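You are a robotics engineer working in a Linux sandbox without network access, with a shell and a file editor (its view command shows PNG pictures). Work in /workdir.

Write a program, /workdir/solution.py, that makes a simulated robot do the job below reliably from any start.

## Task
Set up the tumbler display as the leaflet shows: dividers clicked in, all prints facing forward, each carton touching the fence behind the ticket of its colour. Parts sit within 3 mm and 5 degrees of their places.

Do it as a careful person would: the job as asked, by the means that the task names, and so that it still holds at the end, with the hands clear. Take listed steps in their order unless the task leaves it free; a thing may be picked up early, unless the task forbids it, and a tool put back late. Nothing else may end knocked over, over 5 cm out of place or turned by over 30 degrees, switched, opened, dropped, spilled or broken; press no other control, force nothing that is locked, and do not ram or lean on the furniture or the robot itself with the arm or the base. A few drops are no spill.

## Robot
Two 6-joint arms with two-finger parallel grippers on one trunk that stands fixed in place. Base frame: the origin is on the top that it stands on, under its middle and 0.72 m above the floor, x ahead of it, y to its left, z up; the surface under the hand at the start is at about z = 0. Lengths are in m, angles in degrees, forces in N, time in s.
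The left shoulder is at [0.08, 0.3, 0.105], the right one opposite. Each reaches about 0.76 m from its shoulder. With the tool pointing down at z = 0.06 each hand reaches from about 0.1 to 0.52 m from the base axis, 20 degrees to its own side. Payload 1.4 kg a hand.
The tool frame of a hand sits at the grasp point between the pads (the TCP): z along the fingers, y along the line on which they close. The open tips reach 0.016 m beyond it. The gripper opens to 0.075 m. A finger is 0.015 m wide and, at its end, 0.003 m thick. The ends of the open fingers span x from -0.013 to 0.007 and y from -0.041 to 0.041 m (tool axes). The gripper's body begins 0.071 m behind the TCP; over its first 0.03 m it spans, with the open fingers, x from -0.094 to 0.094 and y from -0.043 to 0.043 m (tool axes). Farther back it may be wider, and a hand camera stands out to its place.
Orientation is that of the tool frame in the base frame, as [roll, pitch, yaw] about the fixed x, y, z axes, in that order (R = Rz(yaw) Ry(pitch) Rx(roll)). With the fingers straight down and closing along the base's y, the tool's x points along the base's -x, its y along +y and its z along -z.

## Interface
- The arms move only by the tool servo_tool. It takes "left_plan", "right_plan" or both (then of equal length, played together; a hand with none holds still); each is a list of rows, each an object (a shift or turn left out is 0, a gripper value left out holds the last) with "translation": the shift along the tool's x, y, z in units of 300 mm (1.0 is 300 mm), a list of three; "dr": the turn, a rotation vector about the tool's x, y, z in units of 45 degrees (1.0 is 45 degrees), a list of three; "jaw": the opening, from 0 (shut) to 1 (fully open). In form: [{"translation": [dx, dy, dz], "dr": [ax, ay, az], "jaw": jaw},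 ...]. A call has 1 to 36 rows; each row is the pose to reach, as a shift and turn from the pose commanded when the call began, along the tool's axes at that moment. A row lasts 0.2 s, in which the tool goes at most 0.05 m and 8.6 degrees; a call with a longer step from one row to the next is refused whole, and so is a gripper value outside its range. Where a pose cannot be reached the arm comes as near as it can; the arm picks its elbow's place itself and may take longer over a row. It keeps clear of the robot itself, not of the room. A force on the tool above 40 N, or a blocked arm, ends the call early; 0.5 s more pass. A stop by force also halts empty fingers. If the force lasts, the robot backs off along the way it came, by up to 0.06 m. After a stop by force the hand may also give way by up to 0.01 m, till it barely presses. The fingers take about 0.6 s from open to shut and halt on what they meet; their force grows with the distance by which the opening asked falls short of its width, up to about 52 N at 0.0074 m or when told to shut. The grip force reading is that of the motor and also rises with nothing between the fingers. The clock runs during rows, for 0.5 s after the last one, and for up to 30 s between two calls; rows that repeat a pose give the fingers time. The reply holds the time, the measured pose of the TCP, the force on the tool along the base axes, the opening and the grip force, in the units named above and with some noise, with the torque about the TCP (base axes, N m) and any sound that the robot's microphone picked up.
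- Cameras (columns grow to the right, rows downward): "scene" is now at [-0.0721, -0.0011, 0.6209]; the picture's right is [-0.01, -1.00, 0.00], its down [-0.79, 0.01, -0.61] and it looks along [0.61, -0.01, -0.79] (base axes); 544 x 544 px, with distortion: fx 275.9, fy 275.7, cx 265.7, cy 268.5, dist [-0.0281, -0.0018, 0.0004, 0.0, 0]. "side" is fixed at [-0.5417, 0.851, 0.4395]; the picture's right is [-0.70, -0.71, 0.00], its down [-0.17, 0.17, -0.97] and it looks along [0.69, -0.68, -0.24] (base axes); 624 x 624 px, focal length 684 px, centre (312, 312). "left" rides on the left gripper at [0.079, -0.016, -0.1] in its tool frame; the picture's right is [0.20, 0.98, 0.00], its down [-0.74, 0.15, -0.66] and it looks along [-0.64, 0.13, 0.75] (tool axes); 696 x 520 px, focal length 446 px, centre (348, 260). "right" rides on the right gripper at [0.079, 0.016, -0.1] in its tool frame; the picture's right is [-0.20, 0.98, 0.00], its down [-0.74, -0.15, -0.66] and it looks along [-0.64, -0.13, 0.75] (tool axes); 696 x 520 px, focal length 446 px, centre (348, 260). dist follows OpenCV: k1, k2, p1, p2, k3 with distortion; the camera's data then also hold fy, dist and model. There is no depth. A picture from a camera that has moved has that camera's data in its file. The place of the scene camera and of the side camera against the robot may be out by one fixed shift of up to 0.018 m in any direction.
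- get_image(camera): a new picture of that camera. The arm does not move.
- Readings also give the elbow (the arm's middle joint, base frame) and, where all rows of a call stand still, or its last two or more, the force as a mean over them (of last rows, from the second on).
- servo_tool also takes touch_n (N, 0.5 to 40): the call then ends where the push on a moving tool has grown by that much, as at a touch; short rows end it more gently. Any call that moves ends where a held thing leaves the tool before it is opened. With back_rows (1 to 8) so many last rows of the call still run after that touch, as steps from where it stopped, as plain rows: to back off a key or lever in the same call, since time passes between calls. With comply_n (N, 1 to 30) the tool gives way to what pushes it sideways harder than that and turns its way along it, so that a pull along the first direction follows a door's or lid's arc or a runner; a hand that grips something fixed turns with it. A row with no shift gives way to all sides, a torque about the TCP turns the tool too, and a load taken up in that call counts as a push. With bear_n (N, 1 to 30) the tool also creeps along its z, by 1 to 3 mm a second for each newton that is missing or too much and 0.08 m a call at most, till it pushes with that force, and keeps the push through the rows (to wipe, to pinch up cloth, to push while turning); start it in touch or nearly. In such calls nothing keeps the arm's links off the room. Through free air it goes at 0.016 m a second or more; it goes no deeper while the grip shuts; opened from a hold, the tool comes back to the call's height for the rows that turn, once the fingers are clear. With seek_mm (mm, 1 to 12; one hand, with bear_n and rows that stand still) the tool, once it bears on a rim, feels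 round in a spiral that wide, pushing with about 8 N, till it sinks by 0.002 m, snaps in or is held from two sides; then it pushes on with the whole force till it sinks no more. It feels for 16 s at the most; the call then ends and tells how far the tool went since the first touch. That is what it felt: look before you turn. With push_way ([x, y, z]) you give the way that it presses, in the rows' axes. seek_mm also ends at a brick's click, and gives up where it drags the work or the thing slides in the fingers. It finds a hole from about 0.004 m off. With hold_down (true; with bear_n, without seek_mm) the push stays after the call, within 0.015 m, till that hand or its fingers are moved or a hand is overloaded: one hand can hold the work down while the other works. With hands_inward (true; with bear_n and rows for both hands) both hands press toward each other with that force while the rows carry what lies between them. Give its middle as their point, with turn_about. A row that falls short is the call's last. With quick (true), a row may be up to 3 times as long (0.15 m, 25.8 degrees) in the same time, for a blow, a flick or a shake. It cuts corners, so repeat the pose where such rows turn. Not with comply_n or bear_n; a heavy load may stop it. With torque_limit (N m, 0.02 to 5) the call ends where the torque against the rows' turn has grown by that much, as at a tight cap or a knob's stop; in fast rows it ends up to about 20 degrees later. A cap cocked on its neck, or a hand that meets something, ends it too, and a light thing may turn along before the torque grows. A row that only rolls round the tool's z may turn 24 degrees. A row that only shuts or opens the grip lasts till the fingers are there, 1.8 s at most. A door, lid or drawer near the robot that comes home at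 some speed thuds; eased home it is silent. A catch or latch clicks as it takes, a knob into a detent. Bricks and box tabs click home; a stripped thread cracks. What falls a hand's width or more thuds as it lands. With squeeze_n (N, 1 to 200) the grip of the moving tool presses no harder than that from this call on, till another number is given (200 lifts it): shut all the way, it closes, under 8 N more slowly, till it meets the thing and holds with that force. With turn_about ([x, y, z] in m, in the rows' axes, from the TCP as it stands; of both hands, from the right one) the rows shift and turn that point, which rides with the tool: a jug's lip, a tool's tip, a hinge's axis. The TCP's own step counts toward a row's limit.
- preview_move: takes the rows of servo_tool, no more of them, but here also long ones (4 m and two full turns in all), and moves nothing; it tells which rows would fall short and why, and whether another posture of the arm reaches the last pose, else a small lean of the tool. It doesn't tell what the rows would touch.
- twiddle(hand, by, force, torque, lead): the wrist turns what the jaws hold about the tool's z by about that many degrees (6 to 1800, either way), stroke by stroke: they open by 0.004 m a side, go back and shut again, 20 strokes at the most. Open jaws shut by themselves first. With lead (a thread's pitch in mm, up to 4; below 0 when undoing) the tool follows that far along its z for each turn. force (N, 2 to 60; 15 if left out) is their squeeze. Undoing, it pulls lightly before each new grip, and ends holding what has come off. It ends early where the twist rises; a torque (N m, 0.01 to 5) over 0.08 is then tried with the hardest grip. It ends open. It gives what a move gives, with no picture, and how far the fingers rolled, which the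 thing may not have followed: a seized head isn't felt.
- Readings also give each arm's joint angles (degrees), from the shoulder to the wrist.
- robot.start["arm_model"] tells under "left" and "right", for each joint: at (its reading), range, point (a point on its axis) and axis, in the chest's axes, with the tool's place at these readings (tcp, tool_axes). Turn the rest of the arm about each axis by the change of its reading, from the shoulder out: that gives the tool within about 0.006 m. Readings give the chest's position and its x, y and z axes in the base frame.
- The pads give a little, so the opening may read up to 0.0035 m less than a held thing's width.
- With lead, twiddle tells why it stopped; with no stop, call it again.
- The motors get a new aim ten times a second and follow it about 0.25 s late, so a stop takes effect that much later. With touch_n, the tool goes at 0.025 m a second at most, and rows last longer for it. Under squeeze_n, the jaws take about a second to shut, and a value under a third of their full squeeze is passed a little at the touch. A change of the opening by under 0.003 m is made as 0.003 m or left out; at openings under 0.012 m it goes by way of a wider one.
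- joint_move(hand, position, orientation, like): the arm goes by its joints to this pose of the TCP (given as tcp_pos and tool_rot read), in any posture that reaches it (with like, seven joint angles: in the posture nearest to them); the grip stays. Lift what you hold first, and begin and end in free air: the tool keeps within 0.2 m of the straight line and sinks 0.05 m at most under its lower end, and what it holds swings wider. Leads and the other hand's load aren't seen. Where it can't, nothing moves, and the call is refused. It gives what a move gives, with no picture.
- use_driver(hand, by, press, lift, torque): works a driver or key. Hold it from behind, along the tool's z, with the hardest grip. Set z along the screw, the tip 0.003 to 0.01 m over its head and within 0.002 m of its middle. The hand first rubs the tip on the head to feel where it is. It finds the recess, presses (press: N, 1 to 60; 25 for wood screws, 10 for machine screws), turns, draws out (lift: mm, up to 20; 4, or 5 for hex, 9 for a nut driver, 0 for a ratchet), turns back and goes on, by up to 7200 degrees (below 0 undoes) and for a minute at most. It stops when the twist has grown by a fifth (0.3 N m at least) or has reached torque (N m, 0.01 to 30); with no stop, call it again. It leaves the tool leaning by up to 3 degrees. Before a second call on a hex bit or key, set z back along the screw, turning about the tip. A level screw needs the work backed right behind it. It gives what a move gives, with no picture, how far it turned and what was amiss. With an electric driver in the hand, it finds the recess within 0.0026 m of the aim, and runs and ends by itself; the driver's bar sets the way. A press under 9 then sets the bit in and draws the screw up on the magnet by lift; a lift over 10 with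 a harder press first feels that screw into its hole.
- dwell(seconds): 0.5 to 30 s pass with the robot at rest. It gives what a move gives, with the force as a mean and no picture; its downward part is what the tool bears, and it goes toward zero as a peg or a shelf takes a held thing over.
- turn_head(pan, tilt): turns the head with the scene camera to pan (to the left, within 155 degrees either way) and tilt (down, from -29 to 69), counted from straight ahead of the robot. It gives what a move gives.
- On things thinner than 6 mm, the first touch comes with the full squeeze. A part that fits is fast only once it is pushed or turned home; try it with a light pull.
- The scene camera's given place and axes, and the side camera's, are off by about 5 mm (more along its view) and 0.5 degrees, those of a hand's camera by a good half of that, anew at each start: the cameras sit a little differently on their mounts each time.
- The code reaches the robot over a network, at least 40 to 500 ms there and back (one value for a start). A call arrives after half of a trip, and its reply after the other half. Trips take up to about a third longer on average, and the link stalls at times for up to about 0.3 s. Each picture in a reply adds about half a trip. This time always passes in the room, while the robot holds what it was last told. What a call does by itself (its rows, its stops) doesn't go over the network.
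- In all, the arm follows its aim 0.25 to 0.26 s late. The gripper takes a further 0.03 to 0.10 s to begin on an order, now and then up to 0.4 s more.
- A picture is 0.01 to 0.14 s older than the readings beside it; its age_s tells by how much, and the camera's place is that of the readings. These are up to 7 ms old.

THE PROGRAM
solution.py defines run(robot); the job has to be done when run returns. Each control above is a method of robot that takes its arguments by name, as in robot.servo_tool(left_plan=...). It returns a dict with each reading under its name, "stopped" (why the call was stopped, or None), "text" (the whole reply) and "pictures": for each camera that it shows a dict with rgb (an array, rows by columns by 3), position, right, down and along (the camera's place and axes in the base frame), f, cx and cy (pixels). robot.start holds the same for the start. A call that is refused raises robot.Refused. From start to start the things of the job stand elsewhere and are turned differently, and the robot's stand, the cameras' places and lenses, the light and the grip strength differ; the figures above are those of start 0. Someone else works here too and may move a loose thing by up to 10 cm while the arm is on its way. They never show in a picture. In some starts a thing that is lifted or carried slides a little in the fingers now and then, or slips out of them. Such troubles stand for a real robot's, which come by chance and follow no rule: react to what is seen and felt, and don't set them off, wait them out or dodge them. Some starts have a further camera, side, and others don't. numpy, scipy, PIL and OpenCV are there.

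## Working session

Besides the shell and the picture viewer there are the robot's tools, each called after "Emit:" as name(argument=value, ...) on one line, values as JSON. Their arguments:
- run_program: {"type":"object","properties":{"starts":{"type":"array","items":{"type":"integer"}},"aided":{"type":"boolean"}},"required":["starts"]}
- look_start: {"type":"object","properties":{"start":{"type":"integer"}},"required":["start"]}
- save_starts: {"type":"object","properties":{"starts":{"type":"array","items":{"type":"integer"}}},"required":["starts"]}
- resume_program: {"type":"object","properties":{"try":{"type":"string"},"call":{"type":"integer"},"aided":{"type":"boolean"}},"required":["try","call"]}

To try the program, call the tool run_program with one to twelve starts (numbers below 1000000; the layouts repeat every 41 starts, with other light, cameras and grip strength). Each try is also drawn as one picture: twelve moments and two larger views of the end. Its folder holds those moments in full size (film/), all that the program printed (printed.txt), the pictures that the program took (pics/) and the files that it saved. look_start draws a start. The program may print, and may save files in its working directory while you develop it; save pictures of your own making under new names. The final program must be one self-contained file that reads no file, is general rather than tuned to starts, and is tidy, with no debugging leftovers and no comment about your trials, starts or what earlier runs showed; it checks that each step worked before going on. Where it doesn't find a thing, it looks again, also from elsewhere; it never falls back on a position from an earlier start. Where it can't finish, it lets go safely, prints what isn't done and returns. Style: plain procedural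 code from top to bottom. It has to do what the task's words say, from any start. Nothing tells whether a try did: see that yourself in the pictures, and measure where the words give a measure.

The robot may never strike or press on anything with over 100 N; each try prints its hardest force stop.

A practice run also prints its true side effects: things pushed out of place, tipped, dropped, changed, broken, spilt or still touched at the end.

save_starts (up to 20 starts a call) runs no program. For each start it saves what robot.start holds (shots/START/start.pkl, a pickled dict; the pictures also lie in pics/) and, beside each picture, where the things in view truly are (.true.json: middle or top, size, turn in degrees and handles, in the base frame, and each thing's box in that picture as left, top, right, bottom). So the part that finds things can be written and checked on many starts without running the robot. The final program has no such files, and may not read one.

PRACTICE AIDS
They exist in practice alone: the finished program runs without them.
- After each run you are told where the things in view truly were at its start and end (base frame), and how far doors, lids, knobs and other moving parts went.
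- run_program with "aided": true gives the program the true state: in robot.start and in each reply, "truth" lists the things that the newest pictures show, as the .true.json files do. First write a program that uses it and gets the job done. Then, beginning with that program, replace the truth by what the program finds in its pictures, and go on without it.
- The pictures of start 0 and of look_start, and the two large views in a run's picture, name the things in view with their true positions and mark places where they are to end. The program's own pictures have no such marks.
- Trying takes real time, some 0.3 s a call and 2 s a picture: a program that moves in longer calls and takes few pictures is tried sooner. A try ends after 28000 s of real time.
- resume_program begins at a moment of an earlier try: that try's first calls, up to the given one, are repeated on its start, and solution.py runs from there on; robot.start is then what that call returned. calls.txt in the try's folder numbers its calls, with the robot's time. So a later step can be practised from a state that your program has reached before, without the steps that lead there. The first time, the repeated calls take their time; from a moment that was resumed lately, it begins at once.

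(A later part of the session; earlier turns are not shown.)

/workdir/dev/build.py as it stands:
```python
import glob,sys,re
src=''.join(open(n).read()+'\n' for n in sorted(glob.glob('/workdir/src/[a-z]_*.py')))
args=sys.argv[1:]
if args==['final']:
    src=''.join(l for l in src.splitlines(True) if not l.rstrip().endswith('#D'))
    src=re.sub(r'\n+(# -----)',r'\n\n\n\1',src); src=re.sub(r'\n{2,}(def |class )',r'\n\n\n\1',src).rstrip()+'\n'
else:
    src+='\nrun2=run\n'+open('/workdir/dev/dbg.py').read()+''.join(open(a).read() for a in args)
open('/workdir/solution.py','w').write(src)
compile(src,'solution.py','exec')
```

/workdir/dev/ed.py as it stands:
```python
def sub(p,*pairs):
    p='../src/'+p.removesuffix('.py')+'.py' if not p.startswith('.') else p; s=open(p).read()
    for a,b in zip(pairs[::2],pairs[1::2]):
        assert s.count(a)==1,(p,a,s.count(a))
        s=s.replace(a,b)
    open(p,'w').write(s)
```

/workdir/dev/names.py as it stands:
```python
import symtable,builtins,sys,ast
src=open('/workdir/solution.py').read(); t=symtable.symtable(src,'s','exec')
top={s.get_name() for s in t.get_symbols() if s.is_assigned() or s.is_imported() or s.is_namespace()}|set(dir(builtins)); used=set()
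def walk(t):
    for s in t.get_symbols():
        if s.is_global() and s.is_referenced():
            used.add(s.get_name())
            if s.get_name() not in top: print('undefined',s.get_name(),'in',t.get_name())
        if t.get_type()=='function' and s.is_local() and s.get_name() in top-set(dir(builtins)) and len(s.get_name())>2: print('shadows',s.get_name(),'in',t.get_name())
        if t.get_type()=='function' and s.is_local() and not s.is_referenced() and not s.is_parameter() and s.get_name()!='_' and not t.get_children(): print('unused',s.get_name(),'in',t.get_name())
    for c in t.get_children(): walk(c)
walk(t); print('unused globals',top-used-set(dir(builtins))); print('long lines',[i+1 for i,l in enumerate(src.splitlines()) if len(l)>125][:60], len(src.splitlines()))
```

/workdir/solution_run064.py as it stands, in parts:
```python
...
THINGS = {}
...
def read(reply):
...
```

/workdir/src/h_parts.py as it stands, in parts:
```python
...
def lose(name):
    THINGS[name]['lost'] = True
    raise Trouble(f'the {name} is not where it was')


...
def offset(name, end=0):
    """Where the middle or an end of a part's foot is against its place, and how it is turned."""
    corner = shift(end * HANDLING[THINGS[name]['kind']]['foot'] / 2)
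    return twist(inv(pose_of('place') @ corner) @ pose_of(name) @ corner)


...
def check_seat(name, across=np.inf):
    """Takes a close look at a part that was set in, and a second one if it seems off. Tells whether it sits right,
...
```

```bash
cd /workdir; cat src/e_motion.py
```

```text
# ---------------------------------------------------------------- moving an arm

ROOM = [box(shift(z=-1), (4000, 4000, 1000)), box(shift(-0.04), (150, 80, 700)), box(np.eye(4), (100, 100, 100))]
PARKED = {hand: np.array([-25 * SIDE[hand], -30, 72, 48, 0, 0]) * DEG for hand in HANDS}
STIFFNESS = np.array([80, 80, 80, 10, 10, 10])
SHORT = 'the arm did not get there'
EMPTY = 0.0012
WEIGHT = {'header': 0.45, 'carton': 1.0}
RESERVE = np.array([0, 0, 6, 0, 6, 0]) * DEG
FRICTION = np.array([0.12, 0.25, 0.14, 0.16, 0.18, 0.16]) * DEG
# By how many degrees the corners of a way are scattered, from round to round, in each search for a better one.
SCATTERS = (0, 25, 15, 8, 30, 12, 6), (0, 4, 15, 8, 20, 10, 4), (50, 30, 15, 8, 20, 10, 4), (70, 40, 25, 12, 30, 15, 6)


class Trouble(Exception):
    """A step did not work."""


def troubles():
    """What ends a step early: a trouble, a refused call, or a fit or a plan that comes to nothing."""
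    return Trouble, WORLD['robot'].Refused, ValueError, LookupError


def other(hand):
    return HANDS[1 - HANDS.index(hand)]


def read(reply):
    for hand, arm in ARMS.items():
        R = Rotation.from_euler('xyz', reply[hand + '_tool_rot'], degrees=True).as_matrix()
        q = (np.array(reply[hand + '_joint angles'])[[0, 1, 3, 4, 5, 6]] - (0, 0, 0, 0, 90, 0)) * DEG
        q[[0, 4, 5]] *= SIDE[hand]
        arm['q'] = read_angles(hand, pose(R, reply[hand + '_tcp_pos']), q)
        arm['width'] = reply[hand + '_gripper_width']
        arm['force'] = np.array(reply[hand + '_contact_force'])


def check_grips():
    """Notes a part that has left the fingers as lost somewhere under them."""
    for hand in HANDS:
        for name in riders_of(hand):
            across = SIZE[THINGS[name]['kind']][np.abs(THINGS[name]['at'][1, :3]).argmax()] * MM
            if ARMS[hand]['width'] < max(EMPTY, across - 0.008):
                here = pose_of(name)
                set_thing(name, None, place(*here[:2, 3], yaw_of(here)), ON_TABLE, lost=True)
                raise Trouble(f'the {name} slipped out of the fingers')


def send(hand, aims, opening=None, **options):
    """Gives the motors these angles, a row each. Tells why the arm stopped early, if it did."""
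    arm = ARMS[hand]
    for first in range(0, len(aims), 36):
        part = aims[first:first + 36]
        steps = [twist(inv(fk(hand, arm['aim'])) @ T) for T in fk(hand, part)]
        rows = [{'translation': list(v[:3] / 0.3), 'dr': list(v[3:] / (45 * DEG))} for v in steps]
        if opening is not None:
            rows[0]['jaw'] = float(np.clip(opening / OPENING, 0, 1))
        reply = WORLD['robot'].servo_tool(**{hand + '_plan': rows}, **options)
        DEV.sent(hand, part, opening, options, reply)  #D
        read(reply)
        short = re.search(r'out of reach.*?row (\d+)', reply['text'])
        if reply['stopped']:
            arm['aim'] = arm['q']
        elif short:
            arm['aim'] = np.vstack([arm['aim'], part])[:int(short[1]) + 1][-2:].mean(0)
        else:
            arm['aim'] = part[-1]
        arm['heard'] += reply['text']
        check_grips()
        if reply['stopped'] or short:
            DEV.say('  stopped:', reply['stopped'], [x for x in reply['text'].splitlines() if 'short' in x])  #D
            return reply['stopped'] or SHORT
    return None


def in_rows(hand, way, step, angle):
    """Spaces rows along a finely sampled way, so that the tool goes at most a step and an angle from row to row."""
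    D = inv(fk(hand, way[:-1])) @ fk(hand, way[1:])
    turns = Rotation.from_matrix(D[:, :3, :3]).magnitude()
    count = np.r_[0, np.cumsum(np.maximum(norm(D[:, :3, 3], axis=1) / step, turns / (angle * DEG)) + 1e-6)]
    marks = np.linspace(0, count[-1], int(count[-1]) + 2)[1:]
    return np.stack([np.interp(marks, count, angles) for angles in way.T], 1)


def drive(hand, way, step=0.008, angle=3, pushes=0, **options):
    """Takes the arm through true joint angles. The soft joints' aim leads by their friction and by their load:
    what the hand holds, and the pushes that it is to give (forces, and torques about the origin).
    The elbow is never quite stretched, or it could bend through to the other side."""
    arm, tools = ARMS[hand], fk(hand, way)
    if slack(way[-1]) < -7:
        raise Trouble('a pose is out of reach')
    pushes = pushes + np.zeros((len(way), 6))
    for name in riders_of(hand):
        kind = THINGS[name]['kind']
        middle = (tools @ THINGS[name]['at'] @ shift(z=SIZE[kind][2] * MM / 2))[:, :3, 3]
        pushes += np.c_[0 * middle + (0, 0, 1), np.cross(middle, (0, 0, 1))] * WEIGHT.get(kind, 0)
    pushes[:, 3:] -= np.cross(tools[:, :3, 3], pushes[:, :3])
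    way = motor_angles(hand, way) + arm['trim'] + np.einsum('nij,ni->nj', jacobian(hand, way), pushes) / STIFFNESS
    way += np.maximum(0, 27 * DEG - way[:, 2:3]) * (0, -0.5, 1, -0.5, 0, 0)
    aims = [arm['aim']]
    for before, now in zip(np.vstack([arm['aim'] - FRICTION * arm['lead'], way]), way):
        arm['lead'] = np.clip(arm['lead'] + (now - before) / (0.06 * DEG), -1, 1)
        aims.append(np.clip(now + FRICTION * arm['lead'], LOW - RESERVE, HIGH + RESERVE))
    return send(hand, in_rows(hand, np.array(aims), step, angle), **options)


def reach(hand, T):
    """Joint angles for tool poses. Where the wrist cannot bend far enough, the tool leans outward about its TCP."""
    for _ in range(4):
        q = ik(hand, T)
        over = np.clip(q[..., 3] - ARMS[hand]['bias'][3] - HIGH[3] + DEG, 0, 6 * DEG)
        axis = shift(*T[..., :3, 3].T) @ turn(2, q[..., 0])
        T = axis @ turn(1, -0.7 * over) @ inv(axis) @ T
    return q


def between(A, B):
    """Poses along the straight line from A to B."""
    v = twist(inv(A) @ B)
    count = int(max(norm(v[:3]) / (4 * MM), norm(v[3:]) / DEG)) + 3
    return A @ small_moves(np.linspace(0, 1, count + 1)[1:, None] * v)


def glide(hand, goals, step=0.008, pushes=None, **options):
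    """Takes the tool along straight lines through these poses, each with its push. With pushes, the first
    pose is where it should be already."""
    if pushes is None:
        goals, pushes = [pose_of(hand)] + goals, np.zeros((len(goals) + 1, 6))
    lines = [between(A, B) for A, B in zip(goals, goals[1:])]
    way = reach(hand, np.concatenate(lines))
    if slack(way).min() < -7:
        raise Trouble('a pose is out of reach')
    pushes = np.vstack([np.linspace(a, b, len(line) + 1)[1:] for a, b, line in zip(pushes, pushes[1:], lines)])
    return drive(hand, way, step, pushes=pushes, **options)


def settle(hand, goal, point):
    """Takes the tool through free air to a pose, and trims the aim until the readings put a point that rides with
    the tool (base frame, at that pose) in its place."""
    arm = ARMS[hand]
    for _ in range(5):
        stop = glide(hand, [pose_of(hand), goal], 0.005, np.zeros((2, 6)))
        if stop and 'left the tool' not in stop:
            raise Trouble('the hand met something')
        miss = carry(pose_of(hand) @ inv(goal), point[None])[0] - point
        DEV.say('    settle', f(miss), g(arm['trim'] / DEG, 2))  #D
        if norm(miss) < 0.001:
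            break
        arm['trim'] = np.clip(arm['trim'] + 0.7 * (ik(hand, goal) - true_angles(hand)), -0.8 * DEG, 0.8 * DEG)


def push(force, T):
    """A force along the axes of the frame T at its origin, as a force and a torque about the base frame's."""
    force = T[:3, :3] @ force
    return np.r_[force, np.cross(T[:3, 3], force)]


def grip(hand, opening, squeeze=200):
    """Opens or shuts the fingers. Tells why they stopped early, if they did."""
    return send(hand, np.array([ARMS[hand]['aim']] * 3), opening, squeeze_n=squeeze)


def obstacles(*left_out):
    """Boxes for all that stands in the room, but for these things."""
    standing = [name for name, thing in THINGS.items() if thing['on'] not in HANDS and name not in left_out]
    zones = [box(pose_of(name), *zone) for name in standing for zone in KEEP_OUT.get(THINGS[name]['kind'], [])]
    return ROOM + boxes_of(standing) + zones + WORLD['unknown']


def load_balls(name):
    """Balls along the edges of a held thing, in the tool's frame."""
    points = THINGS[name]['shape']['points']
    points = points[np.unique(np.round(points / 0.025), axis=0, return_index=True)[1]]
    return np.c_[carry(THINGS[name]['at'], points), np.full(len(points), 0.003)]


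def arm_boxes(hand, q):
    """The room that the other arm must leave to this one."""
    frames = joint_frames(hand, q)
    return [box(shift(*BASE[hand]), (130, 130, 150), (0, 0, -105)), box(frames[1], (150, 150, 350), (0, 0, -10)),
            box(frames[2], (170, 140, 330), (-20, 0, -10)), box(frames[6], (260, 150, 300), (5, 0, -260))]


def from_base(hand, points):
    """How far points are from the zones that the robot keeps free round an arm's base and over its foot plate."""
    x, y, z = np.moveaxis(points - BASE[hand], -1, 0)
    beside, above = np.hypot(x + 0.006, np.abs(y) - 0.071) - 0.048, z + 0.044
    plate = np.where(above > 0, np.hypot(np.maximum(beside, 0), above), beside)
    return np.minimum(norm([x, y, np.maximum(z, 0)], axis=0) - 0.061, plate)


def off_base(hand, tools, opening):
    """How far the fingers at these poses, as the motors read them, are from the zones at the arm's base."""
    balls = hand_balls(hand, opening)[:FINGERS]
    return (from_base(hand, carry(fk(hand, motor_angles(hand, ik(hand, tools))), balls[:, :3])) - balls[:, 3]).min(-1)


def spare_base(hand, goal, opening):
    """Shifts a pose of the tool and leans it about the fingertips, by as little as keeps the fingers off the base."""
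    x, y, lean = np.mgrid[-4:5:2, -4.5:5:0.75, -14:15].reshape(3, -1)
    goals = goal @ shift(x * MM, y * MM, 0.016) @ turn(0, lean * DEG) @ shift(z=-0.016)
    costs = 2 * np.abs(x) + 4 * np.abs(y) + np.abs(lean) - 20 * np.minimum(off_base(hand, goals, opening) / MM, 0)
    if costs.min(): DEV.say('    spare', g(np.c_[x, y, lean][costs.argmin()]), g(off_base(hand, np.array([goal, goals[costs.argmin()]]), opening) / MM))  #D
    return goals[costs.argmin()]


def clearance(hand, q, at_tool, boxes, others=True, leeway=0):
    """How far the arm at these angles is from the boxes and, with some leeway, from what the robot keeps free
    round itself. The other arm counts as it stands, or as parked."""
    centres, radii = arm_balls(hand, q, at_tool)
    tool, size = centres[..., -len(at_tool):, :], at_tool[:, 3]
    frames = joint_frames(hand, q)
    least = ((frames[4][..., :3, 3] - BASE[hand]) * frames[0][..., :3, 0]).sum(-1) - 0.03
    upper = carry(inv(frames[1]), tool)
    upper[..., 2] -= np.clip(upper[..., 2], 0, UPPER)
    least = np.minimum(least, (np.minimum(from_base(hand, tool) - 0.009, norm(upper, axis=-1) - 0.055) - size).min(-1))
    rest = true_angles(other(hand)) if others else PARKED[other(hand)]
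    least = np.minimum(least, gap(centres, radii, arm_boxes(other(hand), rest)))
    return np.minimum(least + leeway, gap(centres, radii, boxes))


def margins(hand, q):
    """How far the arm at these angles, with what it holds, is from the robot itself and from all else."""
    at_tool = np.vstack([hand_balls(hand, ARMS[hand]['width'])] + [load_balls(name) for name in riders_of(hand)])
    boxes = obstacles() + boxes_of(riders_of(other(hand)))
    return np.stack([clearance(hand, q, at_tool, []), gap(*arm_balls(hand, q, at_tool), boxes)], -1)


def stand_off(hand, T):
    """Joint angles that bring the tool near a pose, but leave more room round the arm."""
    steps = np.vstack([np.zeros(3), RANDOM.normal(0, 0.03, (600, 3))])
    q = reach(hand, shift(*steps.T) @ T)
    (own, room), spare = margins(hand, q).T, slack(q - ARMS[hand]['bias'])
    fits = (spare > np.clip(spare[0], 0, 8) - 0.5) & (own > np.clip(own[0], 0.005, 0.02) - 0.001)
    best = (np.minimum(room, 0.04) - 0.15 * norm(steps, axis=1) + fits).argmax()
    DEV.say('    standoff', g(room[[0, best]] / MM, 0), g(steps[best] / MM, 0), g(own[[0, best]] / MM, 0), g(spare[[0, best]], 0))  #D
    return q[best]


def find_way(hand, start, goal):
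    """A way between two sets of joint angles that keeps clear of the room, and how clear it is all along."""
    own, room = margins(hand, np.array([start, goal])).min(0)
    leeway, need = (max(0, 0.024 - own), 0), min(0.015, room - 0.003)
    marks = np.r_[np.linspace(0, 1, 10)[1:] ** 2, np.linspace(1, 2, 9)[1:], 3 - np.linspace(1, 0, 10)[1:] ** 2]
    blend = np.maximum(0, 1 - np.abs(marks[:, None] - np.arange(4)))
    for k, scatters in enumerate(SCATTERS * 3):
        best = np.linspace(start, goal, 4)
        if k % 2:
            best[1:3] = [stand_off(hand, fk(hand, end)) for end in (start, goal)]
        for attempt, scatter in enumerate(scatters):
            ways = np.repeat(best[None], 70 if scatter else 1, 0)
            noise = RANDOM.normal(size=(len(ways) - 1, 2, 6)) * 0.6 + RANDOM.normal(size=(len(ways) - 1, 1, 6)) * 0.8
            ways[1:, 1:3] = np.clip(ways[1:, 1:3] + noise * scatter * DEG * (0.5, 0.8, 0.8, 1, 0.6, 0.6),
                                    LOW + 6 * DEG, HIGH - 6 * DEG)
            gaps = margins(hand, blend @ ways) + leeway
            lengths = norm(np.diff(blend @ ways, axis=1, prepend=ways[:, :1]), axis=-1)
            risk = (2500 * np.maximum(0, 0.045 - gaps) ** 2 + 2000 * np.maximum(0, need + 0.001 - gaps)).sum(-1)
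            best = ways[(lengths * (1 + risk) + 0.02 * risk).sum(1).argmin()]
            way = np.vstack([np.linspace(a, b, 40, endpoint=False) for a, b in zip(best, best[1:])] + [goal])
            gaps = (margins(hand, way) + leeway).min(-1)
            if gaps.min() >= (need if attempt >= 3 else 0.027):
                DEV.say('    travel', hand, attempt, 'gap', g(gaps[[0, 30, 60, 90, -1]] / MM, 0), g(gaps.min() / MM), g(goal / DEG, 0), g(leeway[0] / MM, 0), 'room', g(margins(hand, way)[:, 1].min() / MM, 0))  #D
                return way, gaps
    DEV.say('  no way', hand, g(gaps[::10] / MM, 0), g(start / DEG, 0), g(goal / DEG, 0))  #D
    raise Trouble('there is no clear way for the arm')


def take_aim(hand):
    """Works out the motors' aim from where the arm rests in free air."""
    ARMS[hand]['aim'] = ARMS[hand]['q'] + FRICTION * ARMS[hand]['lead']


def travel(hand, goal, opening=None):
    """Takes the arm to these true joint angles. The fingers shut to an opening before it, or open to it after.
    Rows only tell steps, so the motors' aim drifts from the one on record; where the arm stops shows how far."""
    arm = ARMS[hand]
    if opening is not None and opening < arm['width'] - 0.002:
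        grip(hand, opening)
    arm['trim'] = np.zeros(6)
    for attempt in range(3):
        way, gaps = find_way(hand, true_angles(hand), goal)
        stop = drive(hand, way, np.clip(gaps * 0.9, 0.012, 0.044), 7.5)
        arrived = not stop and near(pose_of(hand), fk(hand, goal), 0.01)
        DEV.say('    arrive', f(inv(fk(hand, goal)) @ pose_of(hand)))  #D
        if not stop:
            arm['aim'] = arm['aim'] + (true_angles(hand) - goal) * (0.6 if arrived else 1)
        elif stop == SHORT:
            take_aim(hand)
        if arrived:
            break
        if attempt == 2 or stop not in (None, SHORT):
            raise Trouble(stop or SHORT)
    if opening is not None and opening > arm['width'] + 0.002:
        grip(hand, opening)


def parked(hand):
    return np.abs(true_angles(hand) - PARKED[hand]).max() < 10 * DEG


def park(hand):
    if not parked(hand):
        travel(hand, PARKED[hand])
```

```bash
cd /workdir; cat > /tmp/st.py <<'E'
import re,glob,numpy as np
L={'yellow':-66,'pink':0,'blue':66}
fin=[];rel=[]
for p in sorted(glob.glob('runs/0[3-6]*/out.txt')):
    lines=open(p).read().splitlines()
    last={};done={};ns={}
    pend={}
    for i,l in enumerate(lines):
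        m=re.match(r'  seat (\w+) carton \[(\S+) (\S+)',l)
        if m and i+1<len(lines):
            t=re.match(r'  TRUE \w+ carton in deck \[(\S+) (\S+) (\S+)\]',lines[i+1])
            if t:
                last[m[1]]=(float(t[1])-L[m[1]],float(t[2])+22.5)
        m=re.match(r'DONE (\w+) carton',l)
        if m and m[1] in last: done[m[1]]=last[m[1]]
        m=re.match(r'Trouble: the (\w+) carton does not sit right',l)
        if m: ns[m[1]]=ns.get(m[1],0)+1
    if 'display is set up' in '\n'.join(lines[-60:]) or any('is set up' in l for l in lines):
        for c in last:
            fin.append((p.split('/')[1],c,*last[c],*done.get(c,(9,9)),ns.get(c,0)))
for r in fin:
    if abs(r[2])>2.4 or r[3]>1.0: print(r[0],r[1],np.round(r[2:],1))
a=np.array([r[2:] for r in fin]);print(len(a),'reseats',a[:,4].sum())
for t in (2,2.5,2.8,3,3.2): print(t,(abs(a[:,0])>t).mean().round(3),(abs(a[:,2])>t).mean().round(3))
E
python3 /tmp/st.py
```

```text
031_start258 yellow [2.3 1.1 1.  0.5 0. ]
031_start258 pink [ 3.  -0.6  2.1 -0.3  0. ]
031_start260 pink [-3.1 -0.4 -3.1 -0.4  0. ]
031_start260 blue [-3.  -0.9 -3.  -0.9  0. ]
031_start264 blue [ 1.6  1.3  2.6 -0.4  0. ]
035_start266 yellow [2.7 0.4 2.7 0.4 0. ]
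035_start266 blue [2.4 0.6 2.4 0.6 0. ]
035_start269 yellow [-2.1  1.2 -2.1  1.2  0. ]
035_start270 yellow [-1.2  1.2 -1.2  0.2  0. ]
035_start270 pink [-0.1  1.6 -0.1  1.6  0. ]
035_start270 blue [3.1 2.4 3.1 2.4 0. ]
035_start271 yellow [2.  1.1 1.3 0.4 0. ]
035_start271 pink [2.9 0.3 2.9 0.3 0. ]
035_start271 blue [2.6 1.2 3.2 0.4 0. ]
036_start273 blue [1.7 1.2 1.7 1.2 0. ]
039_start278 blue [-2.5 -0.9 -2.5 -0.9  0. ]
039_start280 blue [-2.5 -0.8 -2.5 -0.8  0. ]
043_start262 pink [2.8 1.  2.1 0.1 0. ]
043_start283 yellow [-3.2 -0.6 -3.2 -0.6  0. ]
043_start283 blue [-2.6 -0.9 -2.6 -0.9  0. ]
051_start286 pink [-3.5 -0.1 -2.6 -0.6  0. ]
054_start3005 blue [0.8 1.5 0.6 0.5 0. ]
90 reseats 5.0
2 0.2 0.2
2.5 0.122 0.122
2.8 0.078 0.067
3 0.044 0.044
3.2 0.022 0.022
```

```bash
cd /workdir/dev; python3 - <<'E'
from ed import sub
sub('h_parts', '''def check_seat(name, across=np.inf):
    """Takes a close look at a part that was set in, and a second one if it seems off. Tells whether it sits right,
    and no farther to one side than given."""
    kind, thing, sideways = THINGS[name]['kind'], THINGS[name], []
''', '''def check_seat(name, within=np.inf):
    """Takes a close look at a part that was set in, and a second one if it seems off. Tells whether it sits right,
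    with its foot no farther from its place than given."""
    kind, thing, misses = THINGS[name]['kind'], THINGS[name], []
''', '''            sideways.append(offset(name)[0])
            right = (np.abs(offset(name)) <= limits).all() and abs(np.mean(sideways)) < across
            if right or len(sideways) == 2:
                return right
    return False if sideways else lose(name)


def release(hand, name, across=np.inf):''', '''            misses.append(offset(name)[:2])
            right = (np.abs(offset(name)) <= limits).all() and np.abs(np.mean(misses, 0)).max() < within
            if right or len(misses) == 2:
                return right
    return False if misses else lose(name)


def release(hand, name, within=np.inf):''', '''    if not check_seat(name, across):''', '''    if not check_seat(name, within):''')
sub('i_cartons', "release(hand, name, 0.0013 + 0.0005 * THINGS[name]['seatings'])", "release(hand, name, 0.0015 + 0.0003 * THINGS[name]['seatings'])")
sub('g_grasps', "within=(4.5, 2.4, 3, 5, 5, 4.5)", "within=(3, 2.4, 3, 5, 5, 4.5)")
E
sed -n 252,358p ../src/h_parts.py; cat ../src/f_looking.py; cat ../src/l_survey.py
```

```text
def top_of(hand, name):
    """How far forward the top of a seated plate leans in the play of its slot, as a hand's camera sees it;
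    NaN if it doesn't."""
    thing = THINGS[name]
    set_thing(name, thing['on'], thing['home'], (0.7, 0.4, 0.4, 4.2, 0.3, 0.3))
    found = name in look([hand], thing['on'], name)
    top = inv(thing['home']) @ thing['at'] @ shift(z=SIZE[thing['kind']][2] * MM)
    DEV.say('  lean', name, found, g(-top[1, 3] / MM), ARMS[hand]['width'])  #D
    DEV.check(name)  #D
    return -top[1, 3] if found else np.nan


def leans(name):
    """Looks along a seated plate from two places. Tells whether it leans by nearly all of its play; for the fence,
    which the cartons back, only forward counts."""
    tops = []
    for hand in np.repeat(best_eyes(name, EDGE_ON), 2):
        if len(tops) < 2:
            park(other(hand))
            top = top_of(hand, name) if watch(hand, name, THINGS[name]['on'], facing=EDGE_ON) else np.nan
            tops += [] if np.isnan(top) else [top]
    top = sum(tops) / max(1, len(tops))
    return top > 0.0012 if name == 'fence' else abs(top) > 0.002


def tip_ticket(hand, name, guide):
    """Rocks a ticket between the opened fingers, so that it drops home, and leans it back as far as it goes.
    Then the hand stands still and the fingers close by small steps, until the ticket is just past upright.
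    That draws its foot to the middle of the slot, where it can't lean far to either side."""
    ARMS[hand]['away'] = inv(guide) @ shift(z=0.03) @ guide
    swinging = shift(z=-0.096 - carry(guide, spots((-13, 7), [0], [16]))[:, 2].min()) @ guide
    for _ in range(5):
        for opening, y in ((0.013, 2.5), (0.013, -2.5), (0.013, 7), (0.013, 2.5), (0.024, -3.5)):
            if abs(ARMS[hand]['width'] - opening) > 0.002:
                grip(hand, opening)
            glide(hand, [pose_of('place') @ shift(z=0.125) @ turn(0, y / 96) @ swinging], 0.002)
        start = top_of(hand, name)
        if np.isnan(start):
            continue
        for opening in np.arange(23, 5, -1) * MM:
            grip(hand, opening + 0.0042)
            grip(hand, opening)
            if top_of(hand, name) - start > 0.0037:
                break
        grip(hand, max(0.02, opening + 0.0042))
        if 0.0035 < top_of(hand, name) - start < 0.0049:
            break
    let_go(hand, ARMS[hand]['width'])


def nudge_plate(name):
    """Brings a hand to a plate that leans, and stands it up: a ticket between the opened fingers, the fence
    with the shut ones from the front, each time a little farther. Tells whether a hand gets there."""
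    thing = THINGS[name]
    guides, dislike, opening = NUDGES[thing['kind']]
    tools = pose_of('place') @ guides
    eases = np.array([ease(hand, np.stack([tools, shift(z=0.03) @ tools]), opening, obstacles(name)) for hand in HANDS])
    if eases.max() <= 0:
        return False
    idle = np.c_[[parked(hand) for hand in HANDS]]
    liking = eases - 0.5 * dislike + RANDOM.uniform(0, 0.15, eases.shape) - 0.2 * idle
    k, chosen = np.unravel_index(np.where(eases > 0, liking, -9).argmax(), eases.shape)
    hand, guide = HANDS[k], guides[chosen]
    DEV.say('NUDGE', name, hand, f(guide), eases.max())  #D
    park(other(hand))
    approach(hand, pose_of('place') @ shift(z=0.03) @ guide, name, opening)
    ARMS[hand]['away'] = inv(guide) @ shift(0, -0.012 * (name == 'fence'), 0.03) @ guide
    advance = [(0, 0.0055 + 0.0015 * thing['nudges'], 0)] * (name == 'fence')
    for at in [(0, 0, 0.016), (0, 0, 0)] + advance:
        look([hand], thing['on'], name)
        goal = pose_of('place') @ shift(*at) @ guide
        settle(hand, goal, (goal @ shift(z=0.016))[:3, 3])
    thing['nudges'] += 1
    if name == 'fence':
        DEV.check(name)  #D
        let_go(hand, 0)
    else:
        tip_ticket(hand, name, guide)
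    return True


def straighten(name):
    """Nudges a seated plate for as long as it leans in its slot, three times at the most. The fence is nudged once
    in any case, for the cartons leave it leaning forward."""
    thing = THINGS[name]
    while not check_seat(name) or name == 'fence' and not thing['nudges'] or leans(name):
        if thing['nudges'] >= 3 or not nudge_plate(name):
            print(f'The {name} may lean in its slot.')
            return


def insert_ticket(hand, name):
    """Puts a ticket's foot into its slot, then stands it up with the opened fingers, so that it drops home."""
    rim = THINGS['place']['depth']
    end, side = find_slot(hand, name)
    put(hand, name, [(entering('ticket', end, side, (end * 0.001, 0, rim - 0.004), tilt), (end * 1.5, 0, -1.5))
                     for tilt in (1, 0, 0)], end)
    DEV.say('  level', f(offset(name)))  #D
    if max(offset(name, end)[2] for end in (-1, 1)) > rim - 0.0008:
        raise Trouble(f'the {name} sticks on the rim of its slot')
    put(hand, name, [(inv(pose_of('place')) @ pose_of(name), (0, 0, 0))])
    guide = TICKET_GUIDE @ inv(THINGS[name]['at'])
    set_thing(name, THINGS['place']['on'], THINGS[name]['home'], IN_SLOT)
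    grip(hand, 0.008)
    tip_ticket(hand, name, guide)
    if not check_seat(name):
        straighten(name)
# ---------------------------------------------------------------- looking at things

# How squarely a camera is to look at a thing's front or back, from and to.
ANYHOW, FACE_ON, EDGE_ON = (0, 1), (0.47, 1), (0, 0.4)


def look(eyes, *names):
    """Looks for these things with these cameras, the best view of each first; gives those that were found."""
    views, found = [take_view(eye) for eye in eyes], set()
    for name in names:
        for view in sorted(views, key=lambda view: blur(view, pose_of(view['camera']), name, boxes_of(THINGS))):
            if locate(view, name):
                found.add(name)
                if 'votes' in THINGS[name]:
                    read_print(view, name)
    return found


def blur(view, camera, name, boxes, balls=None):
    """About how many mm a thing's pose stays in doubt after a picture from a camera at this pose.
    Across a carton's lane, where it can't be felt, the doubt counts more."""
    here, model = pose_of(name), THINGS[name]['shape']
    T = inv(camera) @ here
    some = {key: model[key][::1 + len(model['points']) // 300] for key in ('points', 'ways')}
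    k, uv, normals = in_sight(view, some, T, [(to_box @ here, half) for to_box, half in boxes])
    points = carry(T, some['points'][k])
    if balls is not None:
        centres, rays = carry(inv(camera), balls[0]), points / norm(points, axis=1)[:, None]
        along = np.clip(rays @ centres.T, 0, norm(points, axis=1)[:, None])
        free = (norm(along[..., None] * rays[:, None] - centres, axis=-1) > balls[1] + 0.005).all(1)
        points, normals = points[free], normals[free]
    a = np.c_[normals, -(normals * points[:, :2]).sum(1) / points[:, 2]] * view['K'][0, 0] / points[:, 2:] * MM
    J = np.c_[a, np.cross(points - T[:3, 3], a) / 0.06]
    doubts = inv(J.T @ J / (1 + len(J) / 150) + np.eye(6) / 100)
    across = T[:3, 0] @ doubts[:3, :3] @ T[:3, 0] * (name in CARTONS)
    return (np.trace(doubts) + 12 * across) ** 0.5 + 0.2 * len(some['points']) / (len(J) + 5)


def viewpoint(hand, names, facing, others=True):
    """How good the best safe view of these things is for a hand's camera (less is better), and the joint angles
    for it. The other arm counts as it stands, or as parked."""
    target = carry(pose_of(names[0]), THINGS[names[0]]['shape']['points']).mean(0)[None]
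    q = RANDOM.uniform(LOW + 10 * DEG, HIGH - 10 * DEG, (100000, 6))
    q[:, 0] = np.arctan2(*(target[0] - BASE[hand])[1::-1]) + RANDOM.uniform(-1, 1, len(q))
    q[:, 3] = np.clip(RANDOM.uniform(90, 210, len(q)) * DEG - q[:, 1] - q[:, 2], LOW[3] + 0.15, HIGH[3] - 0.15)
    cameras = fk(hand, q) @ camera_mount(hand)
    x, y, z = carry(inv(cameras), target)[:, 0].T
    square = np.abs((cameras[:, :3, 3] - target) @ pose_of(names[0])[:3, 1]) / norm([x, y, z], axis=0)
    q = q[(square >= facing[0]) & (square <= facing[1]) & (np.abs(x) < 0.45 * z) & (np.abs(y + 0.2 * z) < 0.3 * z)
          & (z > 0.16) & (z < 0.55)][:4000]
    rest = true_angles(other(hand)) if others else PARKED[other(hand)]
    room = clearance(hand, q, hand_balls(hand, OPENING), obstacles() + boxes_of(riders_of(other(hand))), others)
    room *= gap(*arm_balls(hand, q, hand_balls(hand, OPENING)), arm_boxes(other(hand), rest)) > 0.06
    q = q[room > max(0.012, min(0.04, 0.7 * room.max(initial=0)))][:200 if others else 80]
    view = {'K': ARMS[hand]['K'], 'free': np.pad(np.full((480, 656), 9.0), 20)}
    mask_fingers(view, camera_mount(hand), OPENING)
    balls = arm_balls(other(hand), rest, hand_balls(other(hand), ARMS[other(hand)]['width']))
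    boxes = [b for b in boxes_of(THINGS) if gap(target[None], 0, [b]) < 0.2]
    costs = [sum(blur(view, camera, name, boxes, balls) for name in names)
             for camera in fk(hand, q) @ camera_mount(hand)]
    costs += 0.15 * norm(q - true_angles(hand), axis=1)
    DEV.say('    watch', hand, names, len(q), g(np.sort(costs)[:3], 2))  #D
    return (costs.min(), q[costs.argmin()]) if len(q) else (np.inf, None)


def best_eyes(name, facing):
    """The hands, the one first whose camera sees a part and its base better; one that is at work is preferred."""
    names = name, THINGS[name]['on']
    return sorted(HANDS, key=lambda hand: viewpoint(hand, names, facing, False)[0] * (1 + 0.3 * parked(hand)))


def watch(hand, *names, facing=ANYHOW):
    """Takes a hand to where its camera has a good view of these things. Tells whether there is such a place."""
    _, q = viewpoint(hand, names, facing)
    if q is not None:
        travel(hand, q, OPENING)
    return q is not None


def approach(hand, goal, name, opening=None):
    """Takes the tool to a pose near a thing. Where the room is tight, it looks from a little way off first."""
    at, base = inv(pose_of(name)) @ goal, THINGS[name]['on'] or name
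    if margins(hand, reach(hand, goal))[1] < 0.03:
        travel(hand, stand_off(hand, goal), opening)
        was = inv(pose_of(name)) @ pose_of(hand)  #D
        if not look([hand], base) and base == 'deck':
            DEV.say('    offlook misses the deck')  #D
            look([hand], *riders_of(base))
        DEV.say('    offlook', base, g((inv(pose_of(name)) @ pose_of(hand) - was)[:3, 3] / MM), 'base', f(BASE[hand] - MOUNT[hand]), 'bias', g(ARMS[hand]['bias'] / DEG))  #D
    travel(hand, reach(hand, spare_base(hand, pose_of(name) @ at, opening or ARMS[hand]['width'])), opening)


# ---------------------------------------------------------------- looking round

CARTONS = [colour + ' carton' for colour in LANES]
# What stands on the table, with its height.
STANDING = {'header rack': 0.2, 'leaflet stand': 0.27, 'deck': 0.04, 'divider rack': 0.07,
            **dict.fromkeys(CARTONS, 0.13), 'ticket rack': 0.05}


def begin(robot):
    """Sets up what is known of the robot itself."""
    WORLD['robot'] = robot
    for hand in HANDS:
        ARMS[hand] = dict(bias=np.zeros(6), slot=new_slot(), lead=np.zeros(6), trim=np.zeros(6), heard='', away=None,
                          K=make_view(robot.start['pictures'][hand])['K'])
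        WORLD['errors'][ARMS[hand]['slot'], ARMS[hand]['slot']] = np.diag(JOINT_ERRORS ** 2)
        set_thing(hand + ' base', None, shift(*MOUNT[hand]), [0] * 6)
        set_thing(hand + ' camera', hand, camera_mount(hand), (3, 3, 3, 0.3, 0.3, 0.3))
        set_thing(hand + ' fingers', hand, np.eye(4), [0] * 6, shape=finger_shape(hand, OPENING))
    set_thing('mast', None, np.eye(4), (9, 9, 9, 0, 0, 0))
    set_thing('head', 'mast', make_view(robot.start['pictures']['scene'])['T'], [0] * 6)
    set_thing('scene camera', 'head', np.eye(4), (3, 3, 5, 0.5, 0.5, 0.5))
    read(robot.start)
    for arm in ARMS.values():
        arm['aim'] = arm['seen'] = arm['q']


def way_up(hand):
    """A way to the parking place that needs no knowledge of the room: the fingertips rise straight up first."""
    start = pose_of(hand)
    heights, tilts = np.meshgrid(np.linspace(0, 0.24 - start[2, 3], 30), np.arange(60) * DEG, indexing='ij')
    q = ik(hand, shift(z=heights) @ start @ turn(1, -tilts))
    way = q[np.arange(30), (np.minimum(slack(q), 3) - tilts).argmax(1)]
    way = np.vstack([true_angles(hand), way[slack(way) > 0]])
    return np.vstack([way, np.linspace(way[-1], PARKED[hand], 60)[1:]])


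def calibrate(hand):
    """Finds where a hand's camera sits from how it sees the fingers."""
    view = take_view(hand)
    locate({**view, 'free': view['bare']}, hand + ' fingers')


def missing():
    names = [*STANDING, *(name for name, thing in THINGS.items() if thing['kind'] in TELLING)]
    return [name for name in names if name not in THINGS or THINGS[name].get('lost') and THINGS[name]['on'] is None]


def find(view, name, least=0.35):
    """Looks for a thing anywhere on the table, or round where it was; a rack comes with its parts.
    A carton that was lost may have fallen over; a plate lies on the table, on a rack or where it was laid.
    Tells whether it was found with at least this rating. A weaker fit is kept as a hint where to look, and will do
    once a hand's camera bears it out."""
    known, kind = name in THINGS, kind_of(name)
    area = (pose_of(name)[:2, 3], 0.25 + 0.2 * len(THINGS[name].get('decoys', []))) if known else ((0.3, 0), 0.75)
    rests, sizes = [np.eye(4)] + [LYING['carton']] * (known and name in CARTONS), (50, 50, 0.1, 0.02, 0.02, 10)
    if kind in TELLING:
        rests = shift(z=[0, 0.021] + [pose_of(name)[2, 3]] * int(pose_of(name)[2, 3] > 0.1)) @ LYING[kind]
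        rests = [*rests, *rests @ turn(2, np.pi)] if kind == 'ticket' else rests
        sizes = (50, 50, 10, 7, 7, 10)
    rating, T = max((search(view, name, rest, *area) for rest in rests), key=lambda pair: pair[0])
    if rating < (least if known else 0.2):
        return False
    borne_out = any(hinted == name and norm(at - T[:3, 3]) < 0.012 for hinted, at in WORLD['hints'])
    if rating < least and (view['camera'] == 'scene camera' or not borne_out):
        WORLD['hints'].append((name, T[:3, 3]))
        return False
    set_thing(name, None, T, sizes, kind=kind, shape=SHAPES[kind])
    if name in CARTONS:
        THINGS[name].update(colour=name.split()[0], votes=np.zeros(4))
    for part, at in {} if known else RACKS.get(name, {}).items():
        set_thing(part, name, at, IN_SLOT, kind=part.split()[0], shape=SHAPES[part.split()[0]])
        if 'ticket' in part:
            THINGS[part].update(votes=np.zeros(4), paints=np.zeros(3))
    THINGS[name]['lost'] = not locate(view, name, False)
    for part in [name] + riders_of(name):
        if 'votes' in THINGS[part]:
            read_print(view, part)
    return not THINGS[name]['lost']


def nearer_first(point):
    return sorted(HANDS, key=lambda hand: norm(point[:2] - BASE[hand][:2]))


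def survey():
    """Finds what is missing: with the head, which turns if need be, and where that can't see, with a free hand."""
    robot, (pan, tilt) = WORLD['robot'], WORLD['robot'].start['head pan, tilt']
    WORLD['hints'] = []
    for swing in (0, 30, -30):
        if missing():
            if swing:
                robot.turn_head(pan=pan + swing, tilt=tilt)
            view = take_view('scene')
            for name in missing():
                find(view, name)
            if swing:
                robot.turn_head(pan=pan, tilt=tilt)
    table, view = spots(range(75, 600, 25), range(-650, 651, 25), [20]), None
    table = table[np.min([norm(table - BASE[hand], axis=1) for hand in HANDS], 0) < 0.55]
    table = table[gap(table[:, None], 0, obstacles(*missing())[1:]) > 0]
    need = np.where(gap(table[:, None], 0, boxes_of(set(missing()) & set(THINGS))) < 0.1, 8.0, 1.0)
    for _ in range(12):
        if set(missing()) <= {'leaflet stand'}:
            break
        need[visible(view or take_view('scene'), table)] *= 0.25
        around = norm(table[:, None] - table, axis=2) < 0.08
        hints = sum(norm(table - at, axis=1) < 0.08 for name, at in WORLD['hints'] if name in missing())
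        k = (around @ (need * (1 + 20 * hints))).argmax()
        need[around[k]] *= 0.4
        set_thing('spot', None, shift(*table[k, :2]), [0] * 6, shape=SHAPES['spot'])
        WORLD['unknown'] = [box(shift(0.65), (1000, 2000, max(STANDING.get(name, 0.04) for name in missing()) / MM))]
        for hand in nearer_first(table[k]):
            if not riders_of(hand) and watch(hand, 'spot'):
                view = take_view(hand)
                for name in sorted(set(STANDING) & set(THINGS), key=lambda name: name in missing()):
                    if THINGS[name]['on'] is None and locate(view, name):
                        THINGS[name]['lost'] = False
                for name in missing():
                    find(view, name)
                park(hand)
                break
        WORLD['unknown'] = []
    if 'leaflet stand' in THINGS:
        THINGS['leaflet stand']['lost'] = False
    for name in set(missing()) - {'leaflet stand'}:
        raise Trouble(f'the {name} is nowhere to be seen')


def inspect(name, hands, facing=ANYHOW):
    """Takes a close look at a thing with the first of these hands that can. Tells whether it was seen."""
    for hand in hands:
        if not riders_of(hand):
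            base = THINGS[name]['on']
            if base in HANDS:
                base = None
            else:
                park(other(hand))
            if watch(hand, name, *[base] * bool(base), facing=facing):
                parts = [part for part in riders_of(base or name) if 'votes' in THINGS[part] and part != name]
                return name in look([hand], *[base] * bool(base), name, *parts)
    return False


def read_tickets():
    """Looks at the tickets in their rack for their colours and their fronts. Tells whether the colours are clear."""
    tickets = list(RACKS['ticket rack'])
    for name in riders_of('ticket rack') * 2:
        if THINGS[name]['votes'].max() < 0.25 or THINGS[name]['paints'].max() < 0.5:
            inspect(name, nearer_first(pose_of(name)[:3, 3]), FACE_ON)
    usual = np.sign(sum(THINGS[name]['votes'] for name in tickets))
    paints = np.array([THINGS[name]['paints'] for name in tickets])
    colours = linear_sum_assignment(-paints)[1]
    for name, colour in zip(tickets, colours):
        THINGS[name].update(colour=list(LANES)[colour], votes=THINGS[name]['votes'] + 0.2 * usual)
        face_front(name)
        DEV.say('  ticket', name, THINGS[name]['colour'], g(THINGS[name]['paints']), g(THINGS[name]['votes'], 2))  #D
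    return np.median(paints[range(3), colours]) > 0.4


def get_to_know():
    """Looks closely at all things of the job, for their exact places, their colours and their fronts."""
    survey()
    for hand in HANDS:
        inspect('deck', [hand])
    for name in ('divider rack', 'header rack', 'ticket rack'):
        hands = nearer_first(pose_of(name)[:3, 3])
        if not inspect(name, hands, FACE_ON if name == 'ticket rack' else ANYHOW):
            inspect(name, hands[::-1])
    read_tickets()
```

```bash
cd /workdir/dev; python3 build.py final; python3 names.py | grep -v 'shadows\|unused . \|unused .* in '; python3 wrap.py; cd ..; diff solution.py solution_run064.py; cp solution.py solution_run065.py; cp -r src src_bak19
```

```text
unused globals {'run', 'grasp_set', 'pinch_set', '_'}
long lines [] 2779
LEFT
1296c1296
<                    within=(3, 2.4, 3, 5, 5, 4.5)),
---
>                    within=(4.5, 2.4, 3, 5, 5, 4.5)),
1623c1623
< def check_seat(name, within=np.inf):
---
> def check_seat(name, across=np.inf):
1625,1626c1625,1626
<     with its foot no farther from its place than given."""
<     kind, thing, misses = THINGS[name]['kind'], THINGS[name], []
---
>     and no farther to one side than given."""
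>     kind, thing, sideways = THINGS[name]['kind'], THINGS[name], []
1634,1636c1634,1636
<             misses.append(offset(name)[:2])
<             right = (np.abs(offset(name)) <= limits).all() and np.abs(np.mean(misses, 0)).max() < within
<             if right or len(misses) == 2:
---
>             sideways.append(offset(name)[0])
>             right = (np.abs(offset(name)) <= limits).all() and abs(np.mean(sideways)) < across
>             if right or len(sideways) == 2:
1638c1638
<     return False if misses else lose(name)
---
>     return False if sideways else lose(name)
1641c1641
< def release(hand, name, within=np.inf):
---
> def release(hand, name, across=np.inf):
1645c1645
<     if not check_seat(name, within):
---
>     if not check_seat(name, across):
1932c1932
<     release(hand, name, 0.0015 + 0.0003 * THINGS[name]['seatings'])
---
>     release(hand, name, 0.0013 + 0.0005 * THINGS[name]['seatings'])
```

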